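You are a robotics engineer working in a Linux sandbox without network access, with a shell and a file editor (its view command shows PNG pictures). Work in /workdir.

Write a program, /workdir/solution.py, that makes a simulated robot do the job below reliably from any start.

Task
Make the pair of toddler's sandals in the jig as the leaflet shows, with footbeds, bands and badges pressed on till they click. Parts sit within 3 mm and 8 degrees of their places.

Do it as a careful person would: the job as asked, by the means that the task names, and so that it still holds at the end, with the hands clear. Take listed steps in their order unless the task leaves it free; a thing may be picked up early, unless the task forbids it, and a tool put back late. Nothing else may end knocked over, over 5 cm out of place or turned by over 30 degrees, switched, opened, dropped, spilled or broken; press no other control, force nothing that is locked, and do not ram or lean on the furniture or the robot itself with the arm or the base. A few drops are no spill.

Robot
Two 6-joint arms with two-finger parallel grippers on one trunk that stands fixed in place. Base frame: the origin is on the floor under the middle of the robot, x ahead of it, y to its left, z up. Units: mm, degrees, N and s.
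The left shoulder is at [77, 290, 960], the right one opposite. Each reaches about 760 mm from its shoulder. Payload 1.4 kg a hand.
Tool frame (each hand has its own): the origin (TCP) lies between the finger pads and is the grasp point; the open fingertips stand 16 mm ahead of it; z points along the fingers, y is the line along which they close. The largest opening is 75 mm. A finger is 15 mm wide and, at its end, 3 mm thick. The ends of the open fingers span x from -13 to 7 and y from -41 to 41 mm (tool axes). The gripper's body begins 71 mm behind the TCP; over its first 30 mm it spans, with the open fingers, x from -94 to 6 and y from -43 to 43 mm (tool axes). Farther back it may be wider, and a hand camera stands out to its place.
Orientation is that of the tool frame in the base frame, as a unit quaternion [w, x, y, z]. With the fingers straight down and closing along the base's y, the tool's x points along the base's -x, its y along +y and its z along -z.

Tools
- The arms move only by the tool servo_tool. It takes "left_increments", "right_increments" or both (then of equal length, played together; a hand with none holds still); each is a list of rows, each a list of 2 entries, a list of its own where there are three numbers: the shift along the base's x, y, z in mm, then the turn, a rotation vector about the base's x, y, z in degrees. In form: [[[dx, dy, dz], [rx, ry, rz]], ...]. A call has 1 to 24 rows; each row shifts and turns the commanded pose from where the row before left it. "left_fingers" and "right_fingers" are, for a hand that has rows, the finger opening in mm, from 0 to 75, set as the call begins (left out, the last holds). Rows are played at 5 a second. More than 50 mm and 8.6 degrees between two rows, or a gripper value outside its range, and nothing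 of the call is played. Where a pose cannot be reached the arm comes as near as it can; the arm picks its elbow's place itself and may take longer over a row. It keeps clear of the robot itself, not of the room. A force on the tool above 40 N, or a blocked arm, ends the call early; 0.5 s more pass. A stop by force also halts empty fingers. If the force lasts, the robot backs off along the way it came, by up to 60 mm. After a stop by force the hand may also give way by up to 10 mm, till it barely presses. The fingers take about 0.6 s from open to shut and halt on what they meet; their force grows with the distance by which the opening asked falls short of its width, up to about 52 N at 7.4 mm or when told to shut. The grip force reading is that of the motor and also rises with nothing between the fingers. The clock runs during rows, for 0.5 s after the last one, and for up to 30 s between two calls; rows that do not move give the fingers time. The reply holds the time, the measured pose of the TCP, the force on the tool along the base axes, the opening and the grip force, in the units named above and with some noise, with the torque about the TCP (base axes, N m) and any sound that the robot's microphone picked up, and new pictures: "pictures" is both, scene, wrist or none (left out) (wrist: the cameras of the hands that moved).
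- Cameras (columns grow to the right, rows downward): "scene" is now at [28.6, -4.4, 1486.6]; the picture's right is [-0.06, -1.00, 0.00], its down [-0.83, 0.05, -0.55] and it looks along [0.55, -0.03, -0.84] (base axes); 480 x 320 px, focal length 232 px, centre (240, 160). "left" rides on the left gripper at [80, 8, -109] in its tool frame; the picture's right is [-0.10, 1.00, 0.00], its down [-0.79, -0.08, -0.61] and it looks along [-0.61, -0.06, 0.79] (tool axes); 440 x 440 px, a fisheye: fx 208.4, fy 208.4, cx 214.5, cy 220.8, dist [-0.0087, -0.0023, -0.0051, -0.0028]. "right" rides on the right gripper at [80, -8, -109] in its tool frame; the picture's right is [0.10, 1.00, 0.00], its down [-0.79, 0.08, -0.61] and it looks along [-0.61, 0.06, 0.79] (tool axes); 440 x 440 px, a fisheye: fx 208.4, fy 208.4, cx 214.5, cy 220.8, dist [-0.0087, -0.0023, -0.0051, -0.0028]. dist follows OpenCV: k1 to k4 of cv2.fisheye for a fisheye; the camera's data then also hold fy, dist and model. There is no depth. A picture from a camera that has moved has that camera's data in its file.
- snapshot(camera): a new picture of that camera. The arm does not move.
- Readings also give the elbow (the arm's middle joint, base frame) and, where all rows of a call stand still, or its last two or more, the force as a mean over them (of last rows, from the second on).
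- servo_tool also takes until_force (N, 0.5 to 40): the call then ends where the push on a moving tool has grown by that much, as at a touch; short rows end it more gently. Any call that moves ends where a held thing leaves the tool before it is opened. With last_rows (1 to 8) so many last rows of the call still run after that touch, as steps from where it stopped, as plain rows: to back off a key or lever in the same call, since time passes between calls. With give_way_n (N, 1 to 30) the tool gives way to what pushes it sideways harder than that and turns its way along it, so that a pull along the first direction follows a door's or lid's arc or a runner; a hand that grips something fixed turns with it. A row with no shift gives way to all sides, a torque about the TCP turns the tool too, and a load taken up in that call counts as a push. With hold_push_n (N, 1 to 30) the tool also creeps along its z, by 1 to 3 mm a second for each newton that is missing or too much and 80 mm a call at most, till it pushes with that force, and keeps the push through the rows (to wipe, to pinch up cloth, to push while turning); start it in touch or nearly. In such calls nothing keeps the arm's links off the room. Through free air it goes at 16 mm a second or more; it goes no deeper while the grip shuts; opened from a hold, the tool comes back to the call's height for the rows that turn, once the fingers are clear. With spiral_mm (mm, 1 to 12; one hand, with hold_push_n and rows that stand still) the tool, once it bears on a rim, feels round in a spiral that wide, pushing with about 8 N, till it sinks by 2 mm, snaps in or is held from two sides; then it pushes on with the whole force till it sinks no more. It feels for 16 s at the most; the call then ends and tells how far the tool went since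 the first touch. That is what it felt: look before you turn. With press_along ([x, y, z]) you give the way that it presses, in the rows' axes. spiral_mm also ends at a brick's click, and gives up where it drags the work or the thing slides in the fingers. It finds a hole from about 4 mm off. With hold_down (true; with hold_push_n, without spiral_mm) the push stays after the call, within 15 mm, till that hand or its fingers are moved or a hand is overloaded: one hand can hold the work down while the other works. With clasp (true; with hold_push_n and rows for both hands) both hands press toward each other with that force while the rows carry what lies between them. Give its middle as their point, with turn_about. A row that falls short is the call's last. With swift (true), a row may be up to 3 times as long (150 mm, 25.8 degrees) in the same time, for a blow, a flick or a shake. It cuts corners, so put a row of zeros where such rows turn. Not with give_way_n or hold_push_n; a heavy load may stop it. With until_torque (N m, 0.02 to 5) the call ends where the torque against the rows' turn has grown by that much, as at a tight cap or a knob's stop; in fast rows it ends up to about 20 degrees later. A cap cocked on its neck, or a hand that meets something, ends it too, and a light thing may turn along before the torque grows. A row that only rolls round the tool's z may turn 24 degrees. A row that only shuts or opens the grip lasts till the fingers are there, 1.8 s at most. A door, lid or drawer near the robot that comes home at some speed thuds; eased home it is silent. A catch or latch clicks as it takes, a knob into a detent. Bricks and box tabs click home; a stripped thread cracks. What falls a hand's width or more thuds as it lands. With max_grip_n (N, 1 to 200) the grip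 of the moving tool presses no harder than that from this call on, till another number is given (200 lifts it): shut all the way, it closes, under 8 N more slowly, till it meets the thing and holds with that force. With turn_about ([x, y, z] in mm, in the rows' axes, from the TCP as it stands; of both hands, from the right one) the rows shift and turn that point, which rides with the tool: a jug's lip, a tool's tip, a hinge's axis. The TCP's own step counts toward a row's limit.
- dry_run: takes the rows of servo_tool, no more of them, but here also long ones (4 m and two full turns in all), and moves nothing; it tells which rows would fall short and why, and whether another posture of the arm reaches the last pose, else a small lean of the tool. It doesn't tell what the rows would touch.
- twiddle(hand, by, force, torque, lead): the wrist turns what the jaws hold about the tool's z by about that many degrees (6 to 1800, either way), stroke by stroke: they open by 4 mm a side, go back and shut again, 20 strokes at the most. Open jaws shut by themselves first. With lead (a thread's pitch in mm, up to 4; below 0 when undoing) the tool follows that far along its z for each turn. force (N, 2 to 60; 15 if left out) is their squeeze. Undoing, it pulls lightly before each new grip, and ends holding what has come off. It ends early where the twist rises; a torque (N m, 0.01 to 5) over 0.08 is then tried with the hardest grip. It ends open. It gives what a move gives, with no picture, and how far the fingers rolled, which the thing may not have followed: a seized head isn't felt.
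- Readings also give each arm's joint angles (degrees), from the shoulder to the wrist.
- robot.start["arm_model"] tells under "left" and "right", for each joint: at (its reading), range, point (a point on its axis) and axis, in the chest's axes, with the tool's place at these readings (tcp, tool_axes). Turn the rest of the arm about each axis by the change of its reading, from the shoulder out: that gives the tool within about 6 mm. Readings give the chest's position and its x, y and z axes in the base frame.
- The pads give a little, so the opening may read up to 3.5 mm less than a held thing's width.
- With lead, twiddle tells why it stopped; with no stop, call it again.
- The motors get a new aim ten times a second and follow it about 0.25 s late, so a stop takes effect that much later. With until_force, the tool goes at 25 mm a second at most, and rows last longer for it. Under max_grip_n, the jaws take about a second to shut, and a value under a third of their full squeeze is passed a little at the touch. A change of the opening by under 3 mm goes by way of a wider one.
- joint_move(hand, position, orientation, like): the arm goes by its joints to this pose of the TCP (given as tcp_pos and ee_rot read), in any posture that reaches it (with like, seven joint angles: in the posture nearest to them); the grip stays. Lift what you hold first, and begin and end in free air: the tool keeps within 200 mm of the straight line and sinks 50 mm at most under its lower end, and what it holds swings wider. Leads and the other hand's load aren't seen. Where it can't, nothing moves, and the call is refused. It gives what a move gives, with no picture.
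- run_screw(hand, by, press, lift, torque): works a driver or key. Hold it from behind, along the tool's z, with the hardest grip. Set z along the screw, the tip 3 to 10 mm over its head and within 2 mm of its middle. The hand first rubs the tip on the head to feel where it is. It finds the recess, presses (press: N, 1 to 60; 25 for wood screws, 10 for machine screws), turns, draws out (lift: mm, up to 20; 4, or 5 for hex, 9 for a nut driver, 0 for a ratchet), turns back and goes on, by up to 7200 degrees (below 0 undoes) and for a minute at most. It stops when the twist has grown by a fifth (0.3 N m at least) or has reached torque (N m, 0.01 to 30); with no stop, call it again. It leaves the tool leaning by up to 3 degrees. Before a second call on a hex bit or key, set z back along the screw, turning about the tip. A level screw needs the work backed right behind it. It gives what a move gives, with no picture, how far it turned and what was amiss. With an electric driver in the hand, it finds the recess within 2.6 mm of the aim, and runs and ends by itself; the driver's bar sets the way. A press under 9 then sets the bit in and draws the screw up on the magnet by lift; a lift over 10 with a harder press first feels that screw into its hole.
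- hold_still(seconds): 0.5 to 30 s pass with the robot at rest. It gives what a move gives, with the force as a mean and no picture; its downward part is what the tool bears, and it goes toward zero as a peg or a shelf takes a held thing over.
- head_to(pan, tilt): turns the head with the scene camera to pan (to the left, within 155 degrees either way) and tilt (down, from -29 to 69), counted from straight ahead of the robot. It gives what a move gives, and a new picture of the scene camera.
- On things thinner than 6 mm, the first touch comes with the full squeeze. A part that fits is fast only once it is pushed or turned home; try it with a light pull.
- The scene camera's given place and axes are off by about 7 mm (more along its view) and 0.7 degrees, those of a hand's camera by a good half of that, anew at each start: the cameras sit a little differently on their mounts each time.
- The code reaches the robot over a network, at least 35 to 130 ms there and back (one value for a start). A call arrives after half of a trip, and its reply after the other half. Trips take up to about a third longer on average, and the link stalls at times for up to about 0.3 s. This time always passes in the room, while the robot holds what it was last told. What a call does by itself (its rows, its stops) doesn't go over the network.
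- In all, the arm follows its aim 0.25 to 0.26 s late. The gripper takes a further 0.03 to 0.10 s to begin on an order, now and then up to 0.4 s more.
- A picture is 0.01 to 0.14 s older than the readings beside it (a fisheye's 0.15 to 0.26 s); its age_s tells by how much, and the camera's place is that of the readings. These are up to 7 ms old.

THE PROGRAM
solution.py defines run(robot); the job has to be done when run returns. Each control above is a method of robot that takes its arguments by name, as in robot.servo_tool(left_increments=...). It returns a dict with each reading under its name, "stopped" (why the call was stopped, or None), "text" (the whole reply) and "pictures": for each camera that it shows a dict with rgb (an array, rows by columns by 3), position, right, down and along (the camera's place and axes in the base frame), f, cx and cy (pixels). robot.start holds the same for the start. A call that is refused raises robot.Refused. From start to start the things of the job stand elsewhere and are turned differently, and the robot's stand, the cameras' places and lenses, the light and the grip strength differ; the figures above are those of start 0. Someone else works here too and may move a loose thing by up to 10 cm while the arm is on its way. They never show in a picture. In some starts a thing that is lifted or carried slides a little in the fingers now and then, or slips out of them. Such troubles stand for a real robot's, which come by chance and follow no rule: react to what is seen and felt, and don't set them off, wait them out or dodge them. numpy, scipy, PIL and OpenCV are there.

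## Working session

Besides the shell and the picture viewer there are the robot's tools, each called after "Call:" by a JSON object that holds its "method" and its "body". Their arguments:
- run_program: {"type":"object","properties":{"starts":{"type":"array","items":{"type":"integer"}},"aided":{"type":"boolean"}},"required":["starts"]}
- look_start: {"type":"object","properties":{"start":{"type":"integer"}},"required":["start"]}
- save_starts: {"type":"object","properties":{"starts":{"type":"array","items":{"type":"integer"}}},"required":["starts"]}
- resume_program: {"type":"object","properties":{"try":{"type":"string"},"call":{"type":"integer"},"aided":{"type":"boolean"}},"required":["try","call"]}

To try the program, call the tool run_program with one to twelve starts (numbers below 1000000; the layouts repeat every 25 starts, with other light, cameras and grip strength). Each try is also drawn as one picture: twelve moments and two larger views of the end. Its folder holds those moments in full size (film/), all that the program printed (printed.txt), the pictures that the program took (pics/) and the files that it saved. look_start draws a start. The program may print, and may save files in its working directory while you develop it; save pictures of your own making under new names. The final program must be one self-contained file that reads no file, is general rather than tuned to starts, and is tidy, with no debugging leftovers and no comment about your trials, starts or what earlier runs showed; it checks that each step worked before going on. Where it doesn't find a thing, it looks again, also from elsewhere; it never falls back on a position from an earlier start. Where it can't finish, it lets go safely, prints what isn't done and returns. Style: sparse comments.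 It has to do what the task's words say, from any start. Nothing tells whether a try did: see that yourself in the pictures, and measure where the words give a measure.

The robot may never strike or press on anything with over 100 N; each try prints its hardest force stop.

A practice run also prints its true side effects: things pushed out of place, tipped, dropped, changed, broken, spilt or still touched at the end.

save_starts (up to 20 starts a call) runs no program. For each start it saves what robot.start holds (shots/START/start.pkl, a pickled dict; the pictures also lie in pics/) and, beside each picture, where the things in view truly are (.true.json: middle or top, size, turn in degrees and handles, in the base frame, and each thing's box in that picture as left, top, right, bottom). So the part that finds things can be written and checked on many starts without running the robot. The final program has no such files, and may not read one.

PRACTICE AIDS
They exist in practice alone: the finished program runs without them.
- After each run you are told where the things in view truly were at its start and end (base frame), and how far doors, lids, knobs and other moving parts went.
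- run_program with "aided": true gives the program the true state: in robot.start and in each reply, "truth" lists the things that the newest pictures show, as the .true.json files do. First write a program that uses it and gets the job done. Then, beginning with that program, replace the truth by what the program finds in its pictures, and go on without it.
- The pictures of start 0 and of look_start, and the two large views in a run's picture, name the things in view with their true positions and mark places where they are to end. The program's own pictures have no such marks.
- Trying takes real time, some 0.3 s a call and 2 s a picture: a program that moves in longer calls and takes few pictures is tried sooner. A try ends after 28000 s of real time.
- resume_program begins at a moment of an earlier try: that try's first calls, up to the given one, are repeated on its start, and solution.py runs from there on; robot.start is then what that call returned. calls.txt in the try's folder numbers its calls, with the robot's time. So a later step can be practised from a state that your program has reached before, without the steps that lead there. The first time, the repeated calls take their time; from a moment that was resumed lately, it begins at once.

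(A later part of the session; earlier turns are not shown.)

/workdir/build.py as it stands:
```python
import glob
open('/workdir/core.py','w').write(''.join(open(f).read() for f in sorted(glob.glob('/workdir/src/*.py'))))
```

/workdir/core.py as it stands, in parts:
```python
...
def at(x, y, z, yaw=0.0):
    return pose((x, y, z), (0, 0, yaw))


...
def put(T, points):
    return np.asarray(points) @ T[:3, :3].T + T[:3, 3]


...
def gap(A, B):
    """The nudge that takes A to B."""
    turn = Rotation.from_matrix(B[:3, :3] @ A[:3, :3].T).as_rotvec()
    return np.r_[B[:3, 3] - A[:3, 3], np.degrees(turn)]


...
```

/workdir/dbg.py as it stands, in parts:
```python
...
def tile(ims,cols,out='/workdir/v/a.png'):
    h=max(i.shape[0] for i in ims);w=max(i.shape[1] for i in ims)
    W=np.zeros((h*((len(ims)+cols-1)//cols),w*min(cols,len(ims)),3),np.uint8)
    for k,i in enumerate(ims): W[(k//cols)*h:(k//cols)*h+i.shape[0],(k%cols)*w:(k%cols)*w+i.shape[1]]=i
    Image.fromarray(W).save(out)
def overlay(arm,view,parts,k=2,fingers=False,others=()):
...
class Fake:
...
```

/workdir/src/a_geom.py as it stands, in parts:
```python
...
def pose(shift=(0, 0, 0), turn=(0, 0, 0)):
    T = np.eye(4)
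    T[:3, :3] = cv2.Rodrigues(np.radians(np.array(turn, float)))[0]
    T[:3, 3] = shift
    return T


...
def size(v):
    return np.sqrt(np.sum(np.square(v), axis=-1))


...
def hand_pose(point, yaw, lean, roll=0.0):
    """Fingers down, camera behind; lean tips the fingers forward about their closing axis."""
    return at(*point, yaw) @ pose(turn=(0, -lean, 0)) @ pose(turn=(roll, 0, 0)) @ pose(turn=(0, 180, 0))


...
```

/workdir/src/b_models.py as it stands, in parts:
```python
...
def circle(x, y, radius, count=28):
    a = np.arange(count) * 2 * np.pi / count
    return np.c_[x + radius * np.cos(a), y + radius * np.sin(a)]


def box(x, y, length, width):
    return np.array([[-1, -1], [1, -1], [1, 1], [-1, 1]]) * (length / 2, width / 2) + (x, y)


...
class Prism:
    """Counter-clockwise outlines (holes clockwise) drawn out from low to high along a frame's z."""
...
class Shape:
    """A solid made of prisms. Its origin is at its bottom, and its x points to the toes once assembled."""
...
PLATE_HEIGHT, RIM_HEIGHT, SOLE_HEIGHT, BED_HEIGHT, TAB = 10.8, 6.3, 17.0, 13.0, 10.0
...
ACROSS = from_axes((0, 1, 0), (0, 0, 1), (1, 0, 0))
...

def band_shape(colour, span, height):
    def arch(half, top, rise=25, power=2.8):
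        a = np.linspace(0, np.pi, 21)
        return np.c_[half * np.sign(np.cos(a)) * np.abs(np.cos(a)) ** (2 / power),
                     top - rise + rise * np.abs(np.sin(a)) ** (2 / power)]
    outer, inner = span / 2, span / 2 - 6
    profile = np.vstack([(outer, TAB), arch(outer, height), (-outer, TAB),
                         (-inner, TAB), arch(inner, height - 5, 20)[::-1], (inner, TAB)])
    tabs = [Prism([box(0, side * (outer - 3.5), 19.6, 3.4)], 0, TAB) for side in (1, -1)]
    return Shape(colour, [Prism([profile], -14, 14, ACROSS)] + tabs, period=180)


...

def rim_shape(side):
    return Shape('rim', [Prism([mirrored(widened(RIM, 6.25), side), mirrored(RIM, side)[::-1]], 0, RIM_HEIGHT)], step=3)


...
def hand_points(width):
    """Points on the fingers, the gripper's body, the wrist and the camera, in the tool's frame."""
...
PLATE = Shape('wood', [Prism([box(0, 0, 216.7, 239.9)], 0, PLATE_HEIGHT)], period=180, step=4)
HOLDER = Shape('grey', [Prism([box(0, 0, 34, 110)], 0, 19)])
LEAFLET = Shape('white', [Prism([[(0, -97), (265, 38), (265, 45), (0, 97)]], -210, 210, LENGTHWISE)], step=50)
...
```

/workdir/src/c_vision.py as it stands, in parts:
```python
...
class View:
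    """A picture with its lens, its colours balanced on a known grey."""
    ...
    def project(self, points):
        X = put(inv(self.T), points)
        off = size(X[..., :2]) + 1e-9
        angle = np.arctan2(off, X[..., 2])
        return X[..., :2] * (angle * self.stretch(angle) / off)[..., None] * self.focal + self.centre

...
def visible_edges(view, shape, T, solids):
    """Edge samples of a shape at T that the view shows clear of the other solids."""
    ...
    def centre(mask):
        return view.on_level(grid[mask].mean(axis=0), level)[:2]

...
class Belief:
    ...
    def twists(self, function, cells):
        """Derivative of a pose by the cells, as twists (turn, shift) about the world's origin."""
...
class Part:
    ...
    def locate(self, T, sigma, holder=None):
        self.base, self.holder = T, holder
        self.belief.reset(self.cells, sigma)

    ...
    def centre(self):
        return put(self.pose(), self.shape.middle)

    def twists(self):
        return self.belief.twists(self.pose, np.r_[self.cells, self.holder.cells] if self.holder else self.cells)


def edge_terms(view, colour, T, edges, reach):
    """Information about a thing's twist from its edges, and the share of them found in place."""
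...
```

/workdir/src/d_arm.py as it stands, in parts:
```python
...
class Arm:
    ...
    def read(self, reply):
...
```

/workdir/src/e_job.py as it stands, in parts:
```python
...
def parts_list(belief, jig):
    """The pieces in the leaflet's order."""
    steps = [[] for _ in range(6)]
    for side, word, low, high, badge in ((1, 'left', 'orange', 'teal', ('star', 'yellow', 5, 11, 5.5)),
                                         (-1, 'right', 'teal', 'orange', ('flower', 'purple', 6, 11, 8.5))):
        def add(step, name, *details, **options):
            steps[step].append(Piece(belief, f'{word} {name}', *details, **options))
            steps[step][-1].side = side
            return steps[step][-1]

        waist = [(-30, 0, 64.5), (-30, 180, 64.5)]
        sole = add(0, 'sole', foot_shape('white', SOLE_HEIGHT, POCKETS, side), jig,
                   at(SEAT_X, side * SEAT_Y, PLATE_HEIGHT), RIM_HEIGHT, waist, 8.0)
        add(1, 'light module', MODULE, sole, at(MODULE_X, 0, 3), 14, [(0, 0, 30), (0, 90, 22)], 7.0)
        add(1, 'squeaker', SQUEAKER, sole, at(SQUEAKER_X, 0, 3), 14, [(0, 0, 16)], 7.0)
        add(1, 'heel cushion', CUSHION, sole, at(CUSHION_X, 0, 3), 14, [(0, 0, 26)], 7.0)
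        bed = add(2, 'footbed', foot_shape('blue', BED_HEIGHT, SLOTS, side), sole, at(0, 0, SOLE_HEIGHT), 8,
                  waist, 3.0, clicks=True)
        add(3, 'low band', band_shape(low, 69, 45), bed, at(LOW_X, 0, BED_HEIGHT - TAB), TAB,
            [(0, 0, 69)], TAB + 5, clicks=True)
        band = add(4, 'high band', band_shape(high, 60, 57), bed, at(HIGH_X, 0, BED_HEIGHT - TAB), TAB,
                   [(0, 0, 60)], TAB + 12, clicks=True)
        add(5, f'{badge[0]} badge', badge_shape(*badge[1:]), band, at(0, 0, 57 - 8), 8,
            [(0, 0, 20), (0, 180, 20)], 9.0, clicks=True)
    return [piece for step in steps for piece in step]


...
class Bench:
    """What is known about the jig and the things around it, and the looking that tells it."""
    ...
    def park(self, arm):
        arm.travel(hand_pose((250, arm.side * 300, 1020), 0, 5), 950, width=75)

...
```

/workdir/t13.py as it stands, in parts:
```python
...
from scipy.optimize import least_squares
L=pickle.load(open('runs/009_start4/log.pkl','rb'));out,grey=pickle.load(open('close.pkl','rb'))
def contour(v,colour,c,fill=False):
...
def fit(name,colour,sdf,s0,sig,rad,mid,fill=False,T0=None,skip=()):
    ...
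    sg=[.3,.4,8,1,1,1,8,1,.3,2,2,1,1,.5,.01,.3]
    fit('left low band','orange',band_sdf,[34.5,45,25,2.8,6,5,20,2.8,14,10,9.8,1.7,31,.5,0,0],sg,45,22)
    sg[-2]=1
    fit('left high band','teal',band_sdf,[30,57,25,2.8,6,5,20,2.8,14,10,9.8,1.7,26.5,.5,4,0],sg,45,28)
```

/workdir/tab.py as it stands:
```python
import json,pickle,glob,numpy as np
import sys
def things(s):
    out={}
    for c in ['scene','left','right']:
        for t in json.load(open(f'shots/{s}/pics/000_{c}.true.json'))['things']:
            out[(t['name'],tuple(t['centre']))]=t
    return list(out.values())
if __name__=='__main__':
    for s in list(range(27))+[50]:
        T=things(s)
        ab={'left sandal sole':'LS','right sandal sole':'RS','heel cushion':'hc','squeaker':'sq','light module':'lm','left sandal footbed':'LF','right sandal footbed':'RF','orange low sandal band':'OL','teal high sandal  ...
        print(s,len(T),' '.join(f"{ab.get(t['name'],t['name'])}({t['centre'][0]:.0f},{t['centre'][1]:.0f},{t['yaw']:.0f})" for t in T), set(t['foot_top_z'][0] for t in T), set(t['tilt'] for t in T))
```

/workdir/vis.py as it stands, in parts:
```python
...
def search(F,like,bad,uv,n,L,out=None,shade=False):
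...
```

```bash
cd /workdir && cat > t14.py <<'E'
from t13 import *
import t13
def make(n):
    def sdf(X,s):
        r,a,b,c,z0,rc,ph=s
        ang=np.arctan2(X[...,1],X[...,0])-np.radians(ph);ang=(ang+np.pi/n)%(2*np.pi/n)-np.pi/n;R=np.hypot(X[...,0],X[...,1])
        p=np.stack([R*np.cos(ang)-r,R*np.sin(ang),X[...,2]-z0],-1);e=np.array([a,b,c]);k0=size(p/e);k1=size(p/e**2)
        return k0*(k0-1)/(k1+1e-9)
    return sdf
Tf=out['right flower badge'][-1][2];c=Tf[:3,3];print(c)
out['star']=out['right flower badge']
fit('right flower badge','purple',make(6),[6,5,3.8,5,10.5,0,0,0],[2,2,2,2,2,.01,20,.1],14,10,True,at(c[0],c[1],751,90))
for ph in (0,36):
    fit('star','yellow',make(5),[5,6,2.8,5,10.5,0,ph,0],[2,2,2,2,2,.01,20,.1],14,10,True,at(c[0],c[1]-61.2,751,0),skip=(108,114,116,125,127))
E
time python3 t14.py
```

```text
[323.2   82.54 751.44]
right flower badge [ 6.57  4.38  4.51  6.24 10.95  0.    0.35  0.02] 
 sd [0.26 0.3  0.14 0.15 0.52 0.01 0.71 0.1 ] 
 med [np.float64(0.13), np.float64(0.11), np.float64(0.17), np.float64(0.08), np.float64(0.11), np.float64(0.27), np.float64(0.18), np.float64(0.18), np.float64(0.15), np.float64(0.13)]
[-0.17  0.15  0.01  0.03 -0.03  0.  ] [0.33 0.27 0.34 0.08 0.08 0.47]
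star [  5.88   4.88   4.29   4.49   9.28   0.   -16.15   0.  ] 
 sd [0.35 0.4  0.16 0.16 0.54 0.01 1.09 0.1 ] 
 med [np.float64(0.4), np.float64(0.27), np.float64(0.25), np.float64(0.23), np.float64(0.26)]
[ 0.22  0.15 -0.03 -0.03 -0.06 -0.03] [0.65 0.41 0.52 0.14 0.08 0.85]
star [ 6.42  4.24  4.13  4.69  9.42  0.   54.36  0.  ] 
 sd [0.25 0.31 0.15 0.17 0.53 0.01 1.08 0.1 ] 
 med [np.float64(0.43), np.float64(0.21), np.float64(0.29), np.float64(0.23), np.float64(0.34)]
[ 0.28  0.06 -0.03 -0.01 -0.04  0.04] [0.59 0.44 0.44 0.1  0.03 0.67]
real	0m2.789s
user	0m2.779s
sys	0m0.181s
```

```bash
cd /workdir && python3 tab.py | head -25 | cut -c1-330; grep -n "#" runs/009_start4/printed.txt | cut -c1-420
```

```text
0 16 LS(569,181,168) hc(512,305,174) sq(522,436,86) lm(494,354,108) RS(646,-227,-88) hc(618,-489,21) sq(480,-554,-153) lm(494,-264,-105) LF(772,322,175) OL(415,266,-148) TH(404,137,52) YS(415,-81,-90) RF(639,-360,-117) TL(476,-439,18) OH(405,-235,75) PF(415,-20,-90) {740.0, 751.0} {0}
1 16 LS(513,429,102) hc(443,563,20) sq(637,397,-105) lm(679,683,120) RS(504,45,-90) hc(389,-223,87) sq(588,118,-4) lm(361,35,-86) LF(600,555,-86) OL(315,561,150) TH(293,390,-54) YS(315,219,-90) RF(408,-87,-102) TL(325,116,-51) OH(650,-54,-56) PF(315,280,-90) {740.0, 751.0} {0}
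2 16 LS(468,232,-85) hc(548,502,-72) sq(260,288,-100) lm(433,500,-66) RS(502,-167,64) hc(248,-322,178) sq(265,-123,127) lm(288,-74,-94) LF(443,390,-106) OL(315,497,-176) TH(244,342,-11) YS(265,19,-90) RF(527,-328,113) TL(282,205,15) OH(267,-387,-153) PF(265,80,-90) {740.0, 751.0} {0}
3 16 LS(493,107,91) hc(654,280,176) sq(509,358,-180) lm(373,282,-67) RS(500,-294,-83) hc(283,-420,2) sq(356,-370,-104) lm(350,-444,-102) LF(509,225,-96) OL(295,234,-46) TH(295,368,-20) YS(265,-131,-90) RF(522,-439,-117) TL(327,-285,139) OH(238,-225,-72) PF(265,-70,-90) {740.0, 751.0} {0}
4 16 LS(496,248,-89) hc(488,502,16) sq(438,518,-66) lm(604,354,117) RS(421,-128,-95) hc(585,-405,-98) sq(624,-341,-93) lm(339,-208,179) LF(484,373,-92) OL(338,287,158) TH(305,419,-136) YS(315,19,-90) RF(508,-241,-93) TL(329,-349,6) OH(509,-409,-47) PF(315,80,-90) {740.0, 751.0} {0}
5 16 LS(735,394,88) hc(486,382,-8) sq(391,232,-13) lm(375,400,103) RS(534,-196,-87) hc(364,-323,77) sq(368,-427,-30) lm(336,-227,-26) LF(574,271,96) OL(376,155,137) TH(495,160,115) YS(365,-31,-90) RF(600,-325,-88) TL(423,-446,110) OH(573,-439,-139) PF(365,30,-90) {740.0, 751.0} {0}
6 16 LS(559,166,-81) hc(476,296,12) sq(420,361,44) lm(342,392,52) RS(534,-437,78) hc(613,-265,-127) sq(493,-520,170) lm(380,-322,100) LF(640,301,-77) OL(345,126,147) TH(367,205,53) YS(315,-81,-90) RF(495,-267,-147) TL(297,-407,100) OH(307,-296,39) PF(315,-20,-90) {740.0, 751.0} {0}
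7 16 LS(206,135,8) hc(255,284,-93) sq(416,252,-61) lm(344,71,-38) RS(345,-291,97) hc(489,-499,-88) sq(584,-438,-9) lm(533,-353,-83) LF(388,155,98) OL(537,-57,83) TH(240,355,124) YS(215,-131,-90) RF(342,-428,-84) TL(223,-542,139) OH(202,-267,-59) PF(215,-70,-90) {740.0, 751.0} {0}
8 16 LS(532,149,-93) hc(679,67,138) sq(431,276,59) lm(352,311,-22) RS(512,-229,-89) hc(387,-217,144) sq(341,-447,-29) lm(508,-419,44) LF(616,279,-115) OL(392,132,-172) TH(653,409,66) YS(365,-81,-90) RF(569,-334,85) TL(664,-512,-178) OH(409,-375,-132) PF(365,-20,-90) {740.0, 751.0} {0}
9 16 LS(415,137,-94) hc(246,144,59) sq(297,-3,83) lm(285,200,70) RS(415,-311,96) hc(518,-520,138) sq(299,-248,-153) lm(264,-197,156) LF(620,258,-178) OL(338,324,104) TH(419,326,57) YS(265,-131,-90) RF(548,-438,-93) TL(241,-308,91) OH(275,-432,138) PF(265,-70,-90) {740.0, 751.0} {0}
10 16 LS(444,189,128) hc(668,391,-151) sq(238,163,78) lm(479,413,55) RS(449,-226,-105) hc(294,-436,-88) sq(255,-358,22) lm(310,-125,138) LF(323,404,-83) OL(311,234,-104) TH(537,358,-113) YS(265,-31,-90) RF(672,-364,-11) TL(291,-260,135) OH(372,-385,-131) PF(265,30,-90) {740.0, 751.0} {0}
11 16 LS(577,197,88) hc(348,77,175) sq(489,403,-141) lm(560,447,-83) RS(432,-189,103) hc(417,-465,-42) sq(553,-392,-96) lm(731,-330,90) LF(516,315,-88) OL(349,383,-159) TH(419,201,-67) YS(365,-31,-90) RF(533,-304,-91) TL(326,-329,81) OH(717,-391,-156) PF(365,30,-90) {740.0, 751.0} {0}
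12 15 LS(515,138,-92) hc(646,335,46) sq(317,369,131) RS(468,-253,86) hc(588,-478,38) sq(562,-433,-156) lm(606,-283,29) LF(464,284,-95) OL(300,248,-128) TH(536,384,108) YS(315,-81,-90) RF(511,-353,-90) TL(314,-200,48) OH(307,-357,-35) PF(315,-20,-90) {740.0, 751.0} {0}
13 16 LS(571,123,84) hc(407,327,106) sq(425,405,-37) lm(302,322,-80) RS(560,-213,-85) hc(418,-411,-23) sq(478,-407,33) lm(366,-414,32) LF(574,266,-73) OL(523,375,164) TH(275,390,-96) YS(315,-81,-90) RF(539,-325,-84) TL(301,-223,-4) OH(381,-334,66) PF(315,-20,-90) {740.0, 751.0} {0}
14 16 LS(505,72,109) hc(454,385,173) sq(600,164,16) lm(264,7,-155) RS(493,-298,95) hc(344,-415,113) sq(236,-294,115) lm(357,-300,-87) LF(432,235,-73) OL(297,163,-71) TH(273,268,-108) YS(265,-131,-90) RF(522,-412,-89) TL(258,-446,47) OH(487,-524,74) PF(265,-70,-90) {740.0, 751.0} {0}
15 15 LS(362,263,-175) hc(516,386,33) lm(536,183,-16) RS(444,-251,-86) hc(408,-473,-129) sq(323,-178,-162) lm(588,-244,-117) LF(523,265,-91) OL(458,100,-37) TH(273,137,-70) YS(315,-81,-90) RF(511,-353,-90) TL(302,-351,76) OH(584,-455,18) PF(315,-20,-90) {740.0, 751.0} {0, 3}
16 16 LS(231,72,179) hc(257,284,-3) sq(305,33,-76) RS(458,-286,-88) hc(554,-534,-64) sq(329,-426,-21) lm(312,-259,4) LF(502,197,-98) OL(524,83,41) TH(291,218,8) YS(265,-131,-90) RF(493,-443,-87) TL(357,-534,-79) OH(254,-234,66) PF(265,-70,-90) leaflet(683,-100,-93) {740.0, 751.0} {0}
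17 16 LS(459,198,94) hc(311,355,-1) sq(308,450,80) lm(583,452,88) RS(465,-201,83) hc(469,-444,145) sq(307,-364,129) lm(602,-328,70) LF(512,324,-105) OL(288,130,-118) TH(247,263,-84) YS(265,-31,-90) RF(450,-311,-92) TL(366,-457,-96) OH(657,-417,55) PF(265,30,-90) {740.0, 751.0} {0}
18 16 LS(467,67,100) hc(658,145,-65) sq(332,111,70) lm(633,342,-71) RS(481,-310,92) hc(466,-430,0) sq(350,-447,83) lm(318,-366,29) LF(470,249,-75) OL(347,381,-177) TH(295,260,99) YS(265,-131,-90) RF(646,-444,76) TL(289,-230,58) OH(237,-350,-12) PF(265,-70,-90) {740.0, 751.0} {0}
19 16 LS(501,125,-90) hc(491,412,148) sq(322,210,-87) lm(296,41,31) RS(529,-240,-94) hc(374,-373,102) sq(400,-417,-70) lm(353,-316,-25) LF(547,282,-90) OL(632,184,-100) TH(308,122,-83) YS(315,-81,-90) RF(557,-360,-89) TL(340,-215,5) OH(325,-432,32) PF(315,-20,-90) {740.0, 751.0} {0}
20 16 LS(582,485,-74) hc(513,282,-18) sq(374,458,155) lm(302,266,-102) RS(555,-152,-72) hc(330,-195,117) sq(284,-329,-23) lm(418,-276,126) LF(503,361,-90) OL(294,350,24) TH(386,203,-115) YS(315,19,-90) RF(601,-322,108) TL(428,-382,-100) OH(281,167,-61) PF(315,80,-90) {740.0, 751.0} {0, 3}
21 16 LS(521,234,-92) hc(585,384,-151) sq(590,430,5) lm(358,312,113) RS(515,-124,67) hc(554,-436,78) sq(298,-87,-119) lm(309,-241,54) LF(474,394,-163) OL(332,143,66) TH(312,478,160) YS(315,19,-90) RF(507,-280,-88) TL(346,-318,27) PF(315,80,-90) leaflet(757,90,-93) {740.0, 751.0} {0}
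22 16 LS(577,198,-95) hc(350,295,94) sq(406,232,-168) lm(342,468,-89) RS(602,-206,53) hc(428,-393,52) sq(386,-197,-121) lm(345,-443,156) LF(520,353,-89) OL(352,157,69) TH(525,478,-24) YS(365,-31,-90) RF(693,-358,-81) TL(399,-288,-5) OH(575,-463,15) PF(365,30,-90) {740.0, 751.0} {0}
23 16 LS(490,135,-95) hc(565,418,-164) sq(358,262,48) lm(436,302,69) RS(506,-249,-85) hc(308,-319,-45) sq(478,-433,151) lm(552,-476,124) LF(573,289,98) OL(333,121,-30) TH(291,283,66) YS(315,-81,-90) RF(510,-363,-88) TL(333,-246,-74) OH(369,-405,-138) PF(315,-20,-90) {740.0, 751.0} {0}
24 15 LS(555,141,-81) sq(486,229,-3) lm(449,389,-120) RS(621,-214,102) hc(453,-452,-1) sq(400,-330,-119) lm(388,-475,144) LF(606,288,-72) OL(401,197,111) TH(574,427,-142) YS(415,-81,-90) RF(598,-417,-164) TL(407,-201,-146) OH(736,-431,-44) PF(415,-20,-90) {740.0, 751.0} {0}
3:   # 18 right hand out of reach, approached as far as the arm can: row 2 (row 2: joint 4 at its end (1 is at the shoulder); short by 6.0 mm and 0.0 degrees)
4:   # 20 left hand out of reach, approached as far as the arm can: row 13 (row 13: the arm would meet the other arm; short by 13.0 mm and 1.0 degrees)
5:   # 22 left hand out of reach, approached as far as the arm can: row 3 (row 3: the arm would meet the other arm; short by 8.0 mm and 3.0 degrees)
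6:   # 26 left hand out of reach, approached as far as the arm can: row 7 (row 7: the arm would meet the other arm; short by 5.0 mm and 1.0 degrees)
7:   # 28 left hand out of reach, approached as far as the arm can: row 3 (row 3: the arm would meet the other arm; short by 6.0 mm and 5.0 degrees)
8:   # 30 left hand out of reach, approached as far as the arm can: row 3 (row 3: the arm would meet the other arm; short by 7.0 mm and 5.0 degrees)
27:   # 124 left hand out of reach, approached as far as the arm can: row 13 (row 13: the arm would meet the robot's body; short by 8.0 mm and 0.0 degrees)
```

```bash
cd /workdir && cat > solution.py <<'E'
import sys; sys.path.insert(0,'/workdir')
from dbg import *
import re
def run(robot):
    B=Bench(robot)
    for a in B.arms:B.park(a)
    a=B.arms[0]
    for y,yaw in ((300,0),(100,0),(100,-40),(0,-50),(480,0),(560,40)):
      for z,lean in ((760,0),(760,30),(820,0),(820,40),(900,10),(960,10)):
        P0=hand_pose((400,y,z),yaw,lean)
        rows=[gap(a.aim,P0)]+[np.array([-16,0,0,0,0,0.])]*23
        o=robot.dry_run(left_increments=[[r[:3].tolist(),r[3:].tolist()] for r in rows])
        m=re.search(r'row (\d+): ([^;]*); short by ([\d.]+)',o['text'])
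        if m:
            x=400-16*(int(m[1])-1)+float(m[3]);pts=put(hand_pose((x,y,z),yaw,lean),hand_points(75));p=pts[pts[:,0].argmin()]
            print(y,yaw,z,lean,'x',x,m[2][:40],p)
        else:print(y,yaw,z,lean,o['text'][:200])
    print(o.keys(),o['text'])
E
```

```text
(no output)
```

Call:
{"method": "run_program", "body": {"starts": [7], "aided": true}}

```text
start 7: the program ran to its end; ended at 9 s after 38 calls; force stops 0; side effects: none; picture: runs/010_start7/film.png
truly, at the start (base frame, mm): left sandal sole middle [206.0, 135.0, 752.0], turned 8.0 degrees; heel cushion middle [255.0, 284.0, 748.0], turned -93.0 degrees; squeaker middle [416.0, 252.0, 748.0], turned -61.0 degrees; light module middle [344.0, 71.0, 748.0], turned -38.0 degrees; right sandal sole middle [345.0, -291.0, 752.0], turned 97.0 degrees; heel cushion middle [489.0, -499.0, 748.0], turned -88.0 degrees; squeaker middle [584.0, -438.0, 748.0], turned -9.0 degrees; light module middle [533.0, -353.0, 748.0], turned -83.0 degrees; left sandal footbed middle [388.0, 155.0, 747.0], turned 98.0 degrees; orange low sandal band middle [537.0, -57.0, 763.0], turned 83.0 degrees; teal high sandal band middle [240.0, 355.0, 769.0], turned 124.0 degrees; yellow star badge middle [215.0, -131.0, 759.0], turned -90.0 degrees; right sandal footbed middle [342.0, -428.0, 747.0], turned -84.0 degrees; teal low sandal band middle [223.0, -542.0, 763.0], turned 139.0 degrees; orange high sandal band middle [202.0, -267.0, 769.0], turned -59.0 degrees; purple flower badge middle [215.0, -70.0, 759.0], turned -90.0 degrees
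truly, at the end (base frame, mm): left sandal sole middle [206.0, 135.0, 752.0], turned 8.0 degrees; heel cushion middle [255.0, 284.0, 748.0], turned -93.0 degrees; squeaker middle [416.0, 252.0, 748.0], turned -61.0 degrees; light module middle [344.0, 71.0, 748.0], turned -38.0 degrees; right sandal sole middle [345.0, -291.0, 752.0], turned 97.0 degrees; heel cushion middle [489.0, -499.0, 748.0], turned -88.0 degrees; squeaker middle [584.0, -438.0, 748.0], turned -9.0 degrees; light module middle [533.0, -353.0, 748.0], turned -83.0 degrees; left sandal footbed middle [388.0, 155.0, 747.0], turned 98.0 degrees; orange low sandal band middle [537.0, -57.0, 763.0], turned 83.0 degrees; teal high sandal band middle [240.0, 355.0, 769.0], turned 124.0 degrees; yellow star badge middle [215.0, -131.0, 759.0], turned -90.0 degrees; right sandal footbed middle [342.0, -428.0, 747.0], turned -84.0 degrees; teal low sandal band middle [223.0, -542.0, 763.0], turned 139.0 degrees; orange high sandal band middle [202.0, -267.0, 769.0], turned -59.0 degrees; purple flower badge middle [215.0, -70.0, 759.0], turned -90.0 degrees
300 0 760 0 x 207.0 the arm would meet the robot's body [111. 276. 884.]
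300 0 760 30 x 314.0 the arm would meet the robot's body [168.86 276.   819.39]
300 0 820 0 x 229.0 the arm would meet the robot's body [133. 276. 944.]
300 0 820 40 x 322.0 the arm would meet the robot's body [168.75 276.   853.28]
300 0 900 10 x 237.0 the arm would meet the robot's body [ 120.93  276.   1005.45]
300 0 960 10 x 166.0 the arm would meet the robot's body [  49.93  276.   1065.45]
100 0 760 0 x 172.0 the arm would meet the robot's body [ 76.  76. 884.]
100 0 760 30 x 315.0 the arm would meet the robot's body [169.86  76.   819.39]
100 0 820 0 x 171.0 the arm would meet the robot's body [ 75.  76. 944.]
100 0 820 40 x 321.0 the arm would meet the robot's body [167.75  76.   853.28]
100 0 900 10 every row is in reach
100 0 960 10 every row is in reach
100 -40 760 0 x 209.0 the arm would meet the robot's body [120.03 143.32 884.  ]
100 -40 760 30 x 280.0 the arm would meet the robot's body [153.39 174.91 819.39]
100 -40 820 0 x 205.0 the arm would meet the robot's body [116.03 143.32 944.  ]
100 -40 820 40 x 286.0 the arm would meet the robot's body [153.18 180.12 853.28]
100 -40 900 10 every row is in reach
100 -40 960 10 every row is in reach
0 -50 760 0 x 216.0 the arm would meet the robot's body [135.91  58.11 884.  ]
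0 -50 760 30 x 261.0 the arm would meet the robot's body [149.32  95.76 819.39]
0 -50 820 0 x 210.0 the arm would meet the robot's body [129.91  58.11 944.  ]
0 -50 820 40 x 267.0 the arm would meet the robot's body [150.11 101.97 853.28]
0 -50 900 10 every row is in reach
0 -50 960 10 every row is in reach
480 0 760 0 x 172.0 the arm would meet the robot's body [ 76. 456. 884.]
480 0 760 30 x 201.0 the arm would meet the robot's body [ 55.86 456.   819.39]
480 0 820 0 x 171.0 the arm would meet the robot's body [ 75. 456. 944.]
480 0 820 40 x 204.0 the arm would meet the robot's body [ 50.75 456.   853.28]
480 0 900 10 every row is in reach
480 0 960 10 every row is in reach
560 40 760 0 every row is in reach
560 40 760 30 every row is in reach
560 40 820 0 every row is in reach
560 40 820 40 every row is in reach
560 40 900 10 every row is in reach
560 40 960 10 every row is in reach
dict_keys(['stopped', 'text', 'every row is in reach', 'truth', 'pictures']) every row is in reach
```

```bash
cd /workdir
python3 - <<'E'
import re
p='/workdir/src/b_models.py';s=open(p).read()
a=s.index('def band_shape');b=s.index('def rim_shape')
s=s[:a]+'''def band_shape(colour, span, height, rise, marks=()):
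    def arch(half, top):
        a = np.linspace(0, 1, 12) ** 1.6 * np.pi / 2
        a = np.r_[a / 2, np.pi / 2 - a[-2::-1] / 2][::2]
        quarter = np.c_[half * np.abs(np.cos(a)) ** 0.615, height - rise + (rise - height + top) * np.sin(a) ** 0.615]
        return np.vstack([(half, TAB), quarter, (quarter * (-1, 1))[-2::-1], (-half, TAB)])
    profile = np.vstack([arch(span / 2, height), arch(span / 2 - 6, height - 5.3)[::-1]])
    tabs = [Prism([box(0, side * (span / 2 - 3.5), 20, 4)], 0, TAB) for side in (1, -1)]
    return Shape(colour, [Prism([profile], -14, 14, ACROSS)] + tabs, period=180, marks=marks)


def badge_shape(colour, lobes, notch):
    a = np.arange(6 * lobes) * np.pi / 3 / lobes
    reach = notch + (11 - notch) * np.abs(np.cos(a * lobes / 2)) ** (lobes < 6 and 1.5 or 0.8)
    outline = np.c_[np.sin(a), -np.cos(a)] * reach[:, None]
    layers = [Prism([outline * scale], low, high) for scale, low, high in ((0.85, 6, 8.5), (1, 8.5, 12.5), (0.8, 12.5, 15))]
    return Shape(colour, layers + [Prism([circle(0, 0, 3.5, 12)], 0, 6)], period=360 // lobes, step=1, floor=11)


'''+s[b:]
s=s.replace("box(0, 0, 34, 110)], 0, 19)","box(0, 0, 31, 102)], 0, 16.5)")
open(p,'w').write(s)
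p='/workdir/src/e_job.py';s=open(p).read()
s=s.replace("('star', 'yellow', 5, 11, 5.5)","('star', 'yellow', 5, 6.5)").replace("('flower', 'purple', 6, 11, 8.5)","('flower', 'purple', 6, 8.3)")
s=s.replace("band_shape(low, 69, 45)","band_shape(low, 69, 45, 29.4)").replace("band_shape(high, 60, 57)","band_shape(high, 60, 57, 37.7, [circle(0, 0, 4, 16)])")
open(p,'w').write(s)
E
python3 build.py; cat > t15.py <<'E'
from dbg import *
L=pickle.load(open('runs/009_start4/log.pkl','rb'));out,grey=pickle.load(open('close.pkl','rb'))
B=Bench(Fake(L[0][2]));P={p.name:p for p in parts_list(B.belief,None)};ims=[]
class A:
    def solids(s):return []
c=out['right flower badge'][-1][2][:3,3]
for name,ks,T in (('left low band',(0,5,8),None),('left high band',(0,5,6),None),('right flower badge',(1,3,7),at(*c[:2],751)),('left star badge',(1,2,7),at(c[0],c[1]-61.2,751))):
    for k in ks:
        i,Tc,Tp,_=out[name if T is None else 'right flower badge'][k];v=View(L[i][2]['pictures']['left'],grey);v.T=Tc;p=P[name];p.locate(Tp if T is None else T,np.ones(6))
        for reach in (3,2,2):
            H,b,sh=edge_terms(v,p.shape.colour,p.pose(),visible_edges(v,p.shape,p.pose(),[]),reach);J=p.twists()[:,p.cells]
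            B.belief.x[p.cells]+=np.linalg.solve(J.T@H@J+np.diag([1,1,4,4,4,.3]),J.T@b)
        print(name,sh,B.belief.x[p.cells])
        im=overlay(A(),v,[p],4 if T is None else 10);k=4 if T is None else 10;u=np.int32((439-v.project(p.centre()))*k);ims.append(im[u[1]-200:u[1]+200,u[0]-220:u[0]+220])
tile(ims,3)
E
python3 t15.py
```

```text
left low band 0.9277749438916828 [ 0.07  0.02  0.17 -0.18 -0.07 -0.02]
left low band 0.8135897353129764 [ 0.06 -0.14 -0.01 -0.46 -0.43  0.08]
left low band 0.9709550854096025 [ 0.08  0.21 -0.03  0.18 -0.27  0.35]
left high band 0.9387489040846059 [-0.19  0.15  1.    0.27 -0.4  -0.36]
left high band 0.9905404218867957 [ 0.05 -0.18  0.    0.16  0.21 -0.81]
left high band 0.9794638952876151 [-0.15  0.1   0.34  0.27 -0.31  0.48]
right flower badge 0.8966828619679464 [-0.22 -0.09  0.03  0.3  -0.01  0.61]
right flower badge 0.873161522770858 [ 0.05  0.17 -0.03  0.04  0.3   0.45]
right flower badge 0.7034137262979739 [ 0.31 -0.2   0.34 -0.43 -0.21  0.38]
left star badge 0.9056155368267367 [-0.36  0.09  0.06 -0.3  -0.01  0.56]
left star badge 0.8680667820337533 [-0.22  0.16 -0.01 -0.22  0.11 -0.38]
left star badge 0.650832261509151 [ 0.85  0.08  0.21 -0.14  0.01  0.79]
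```

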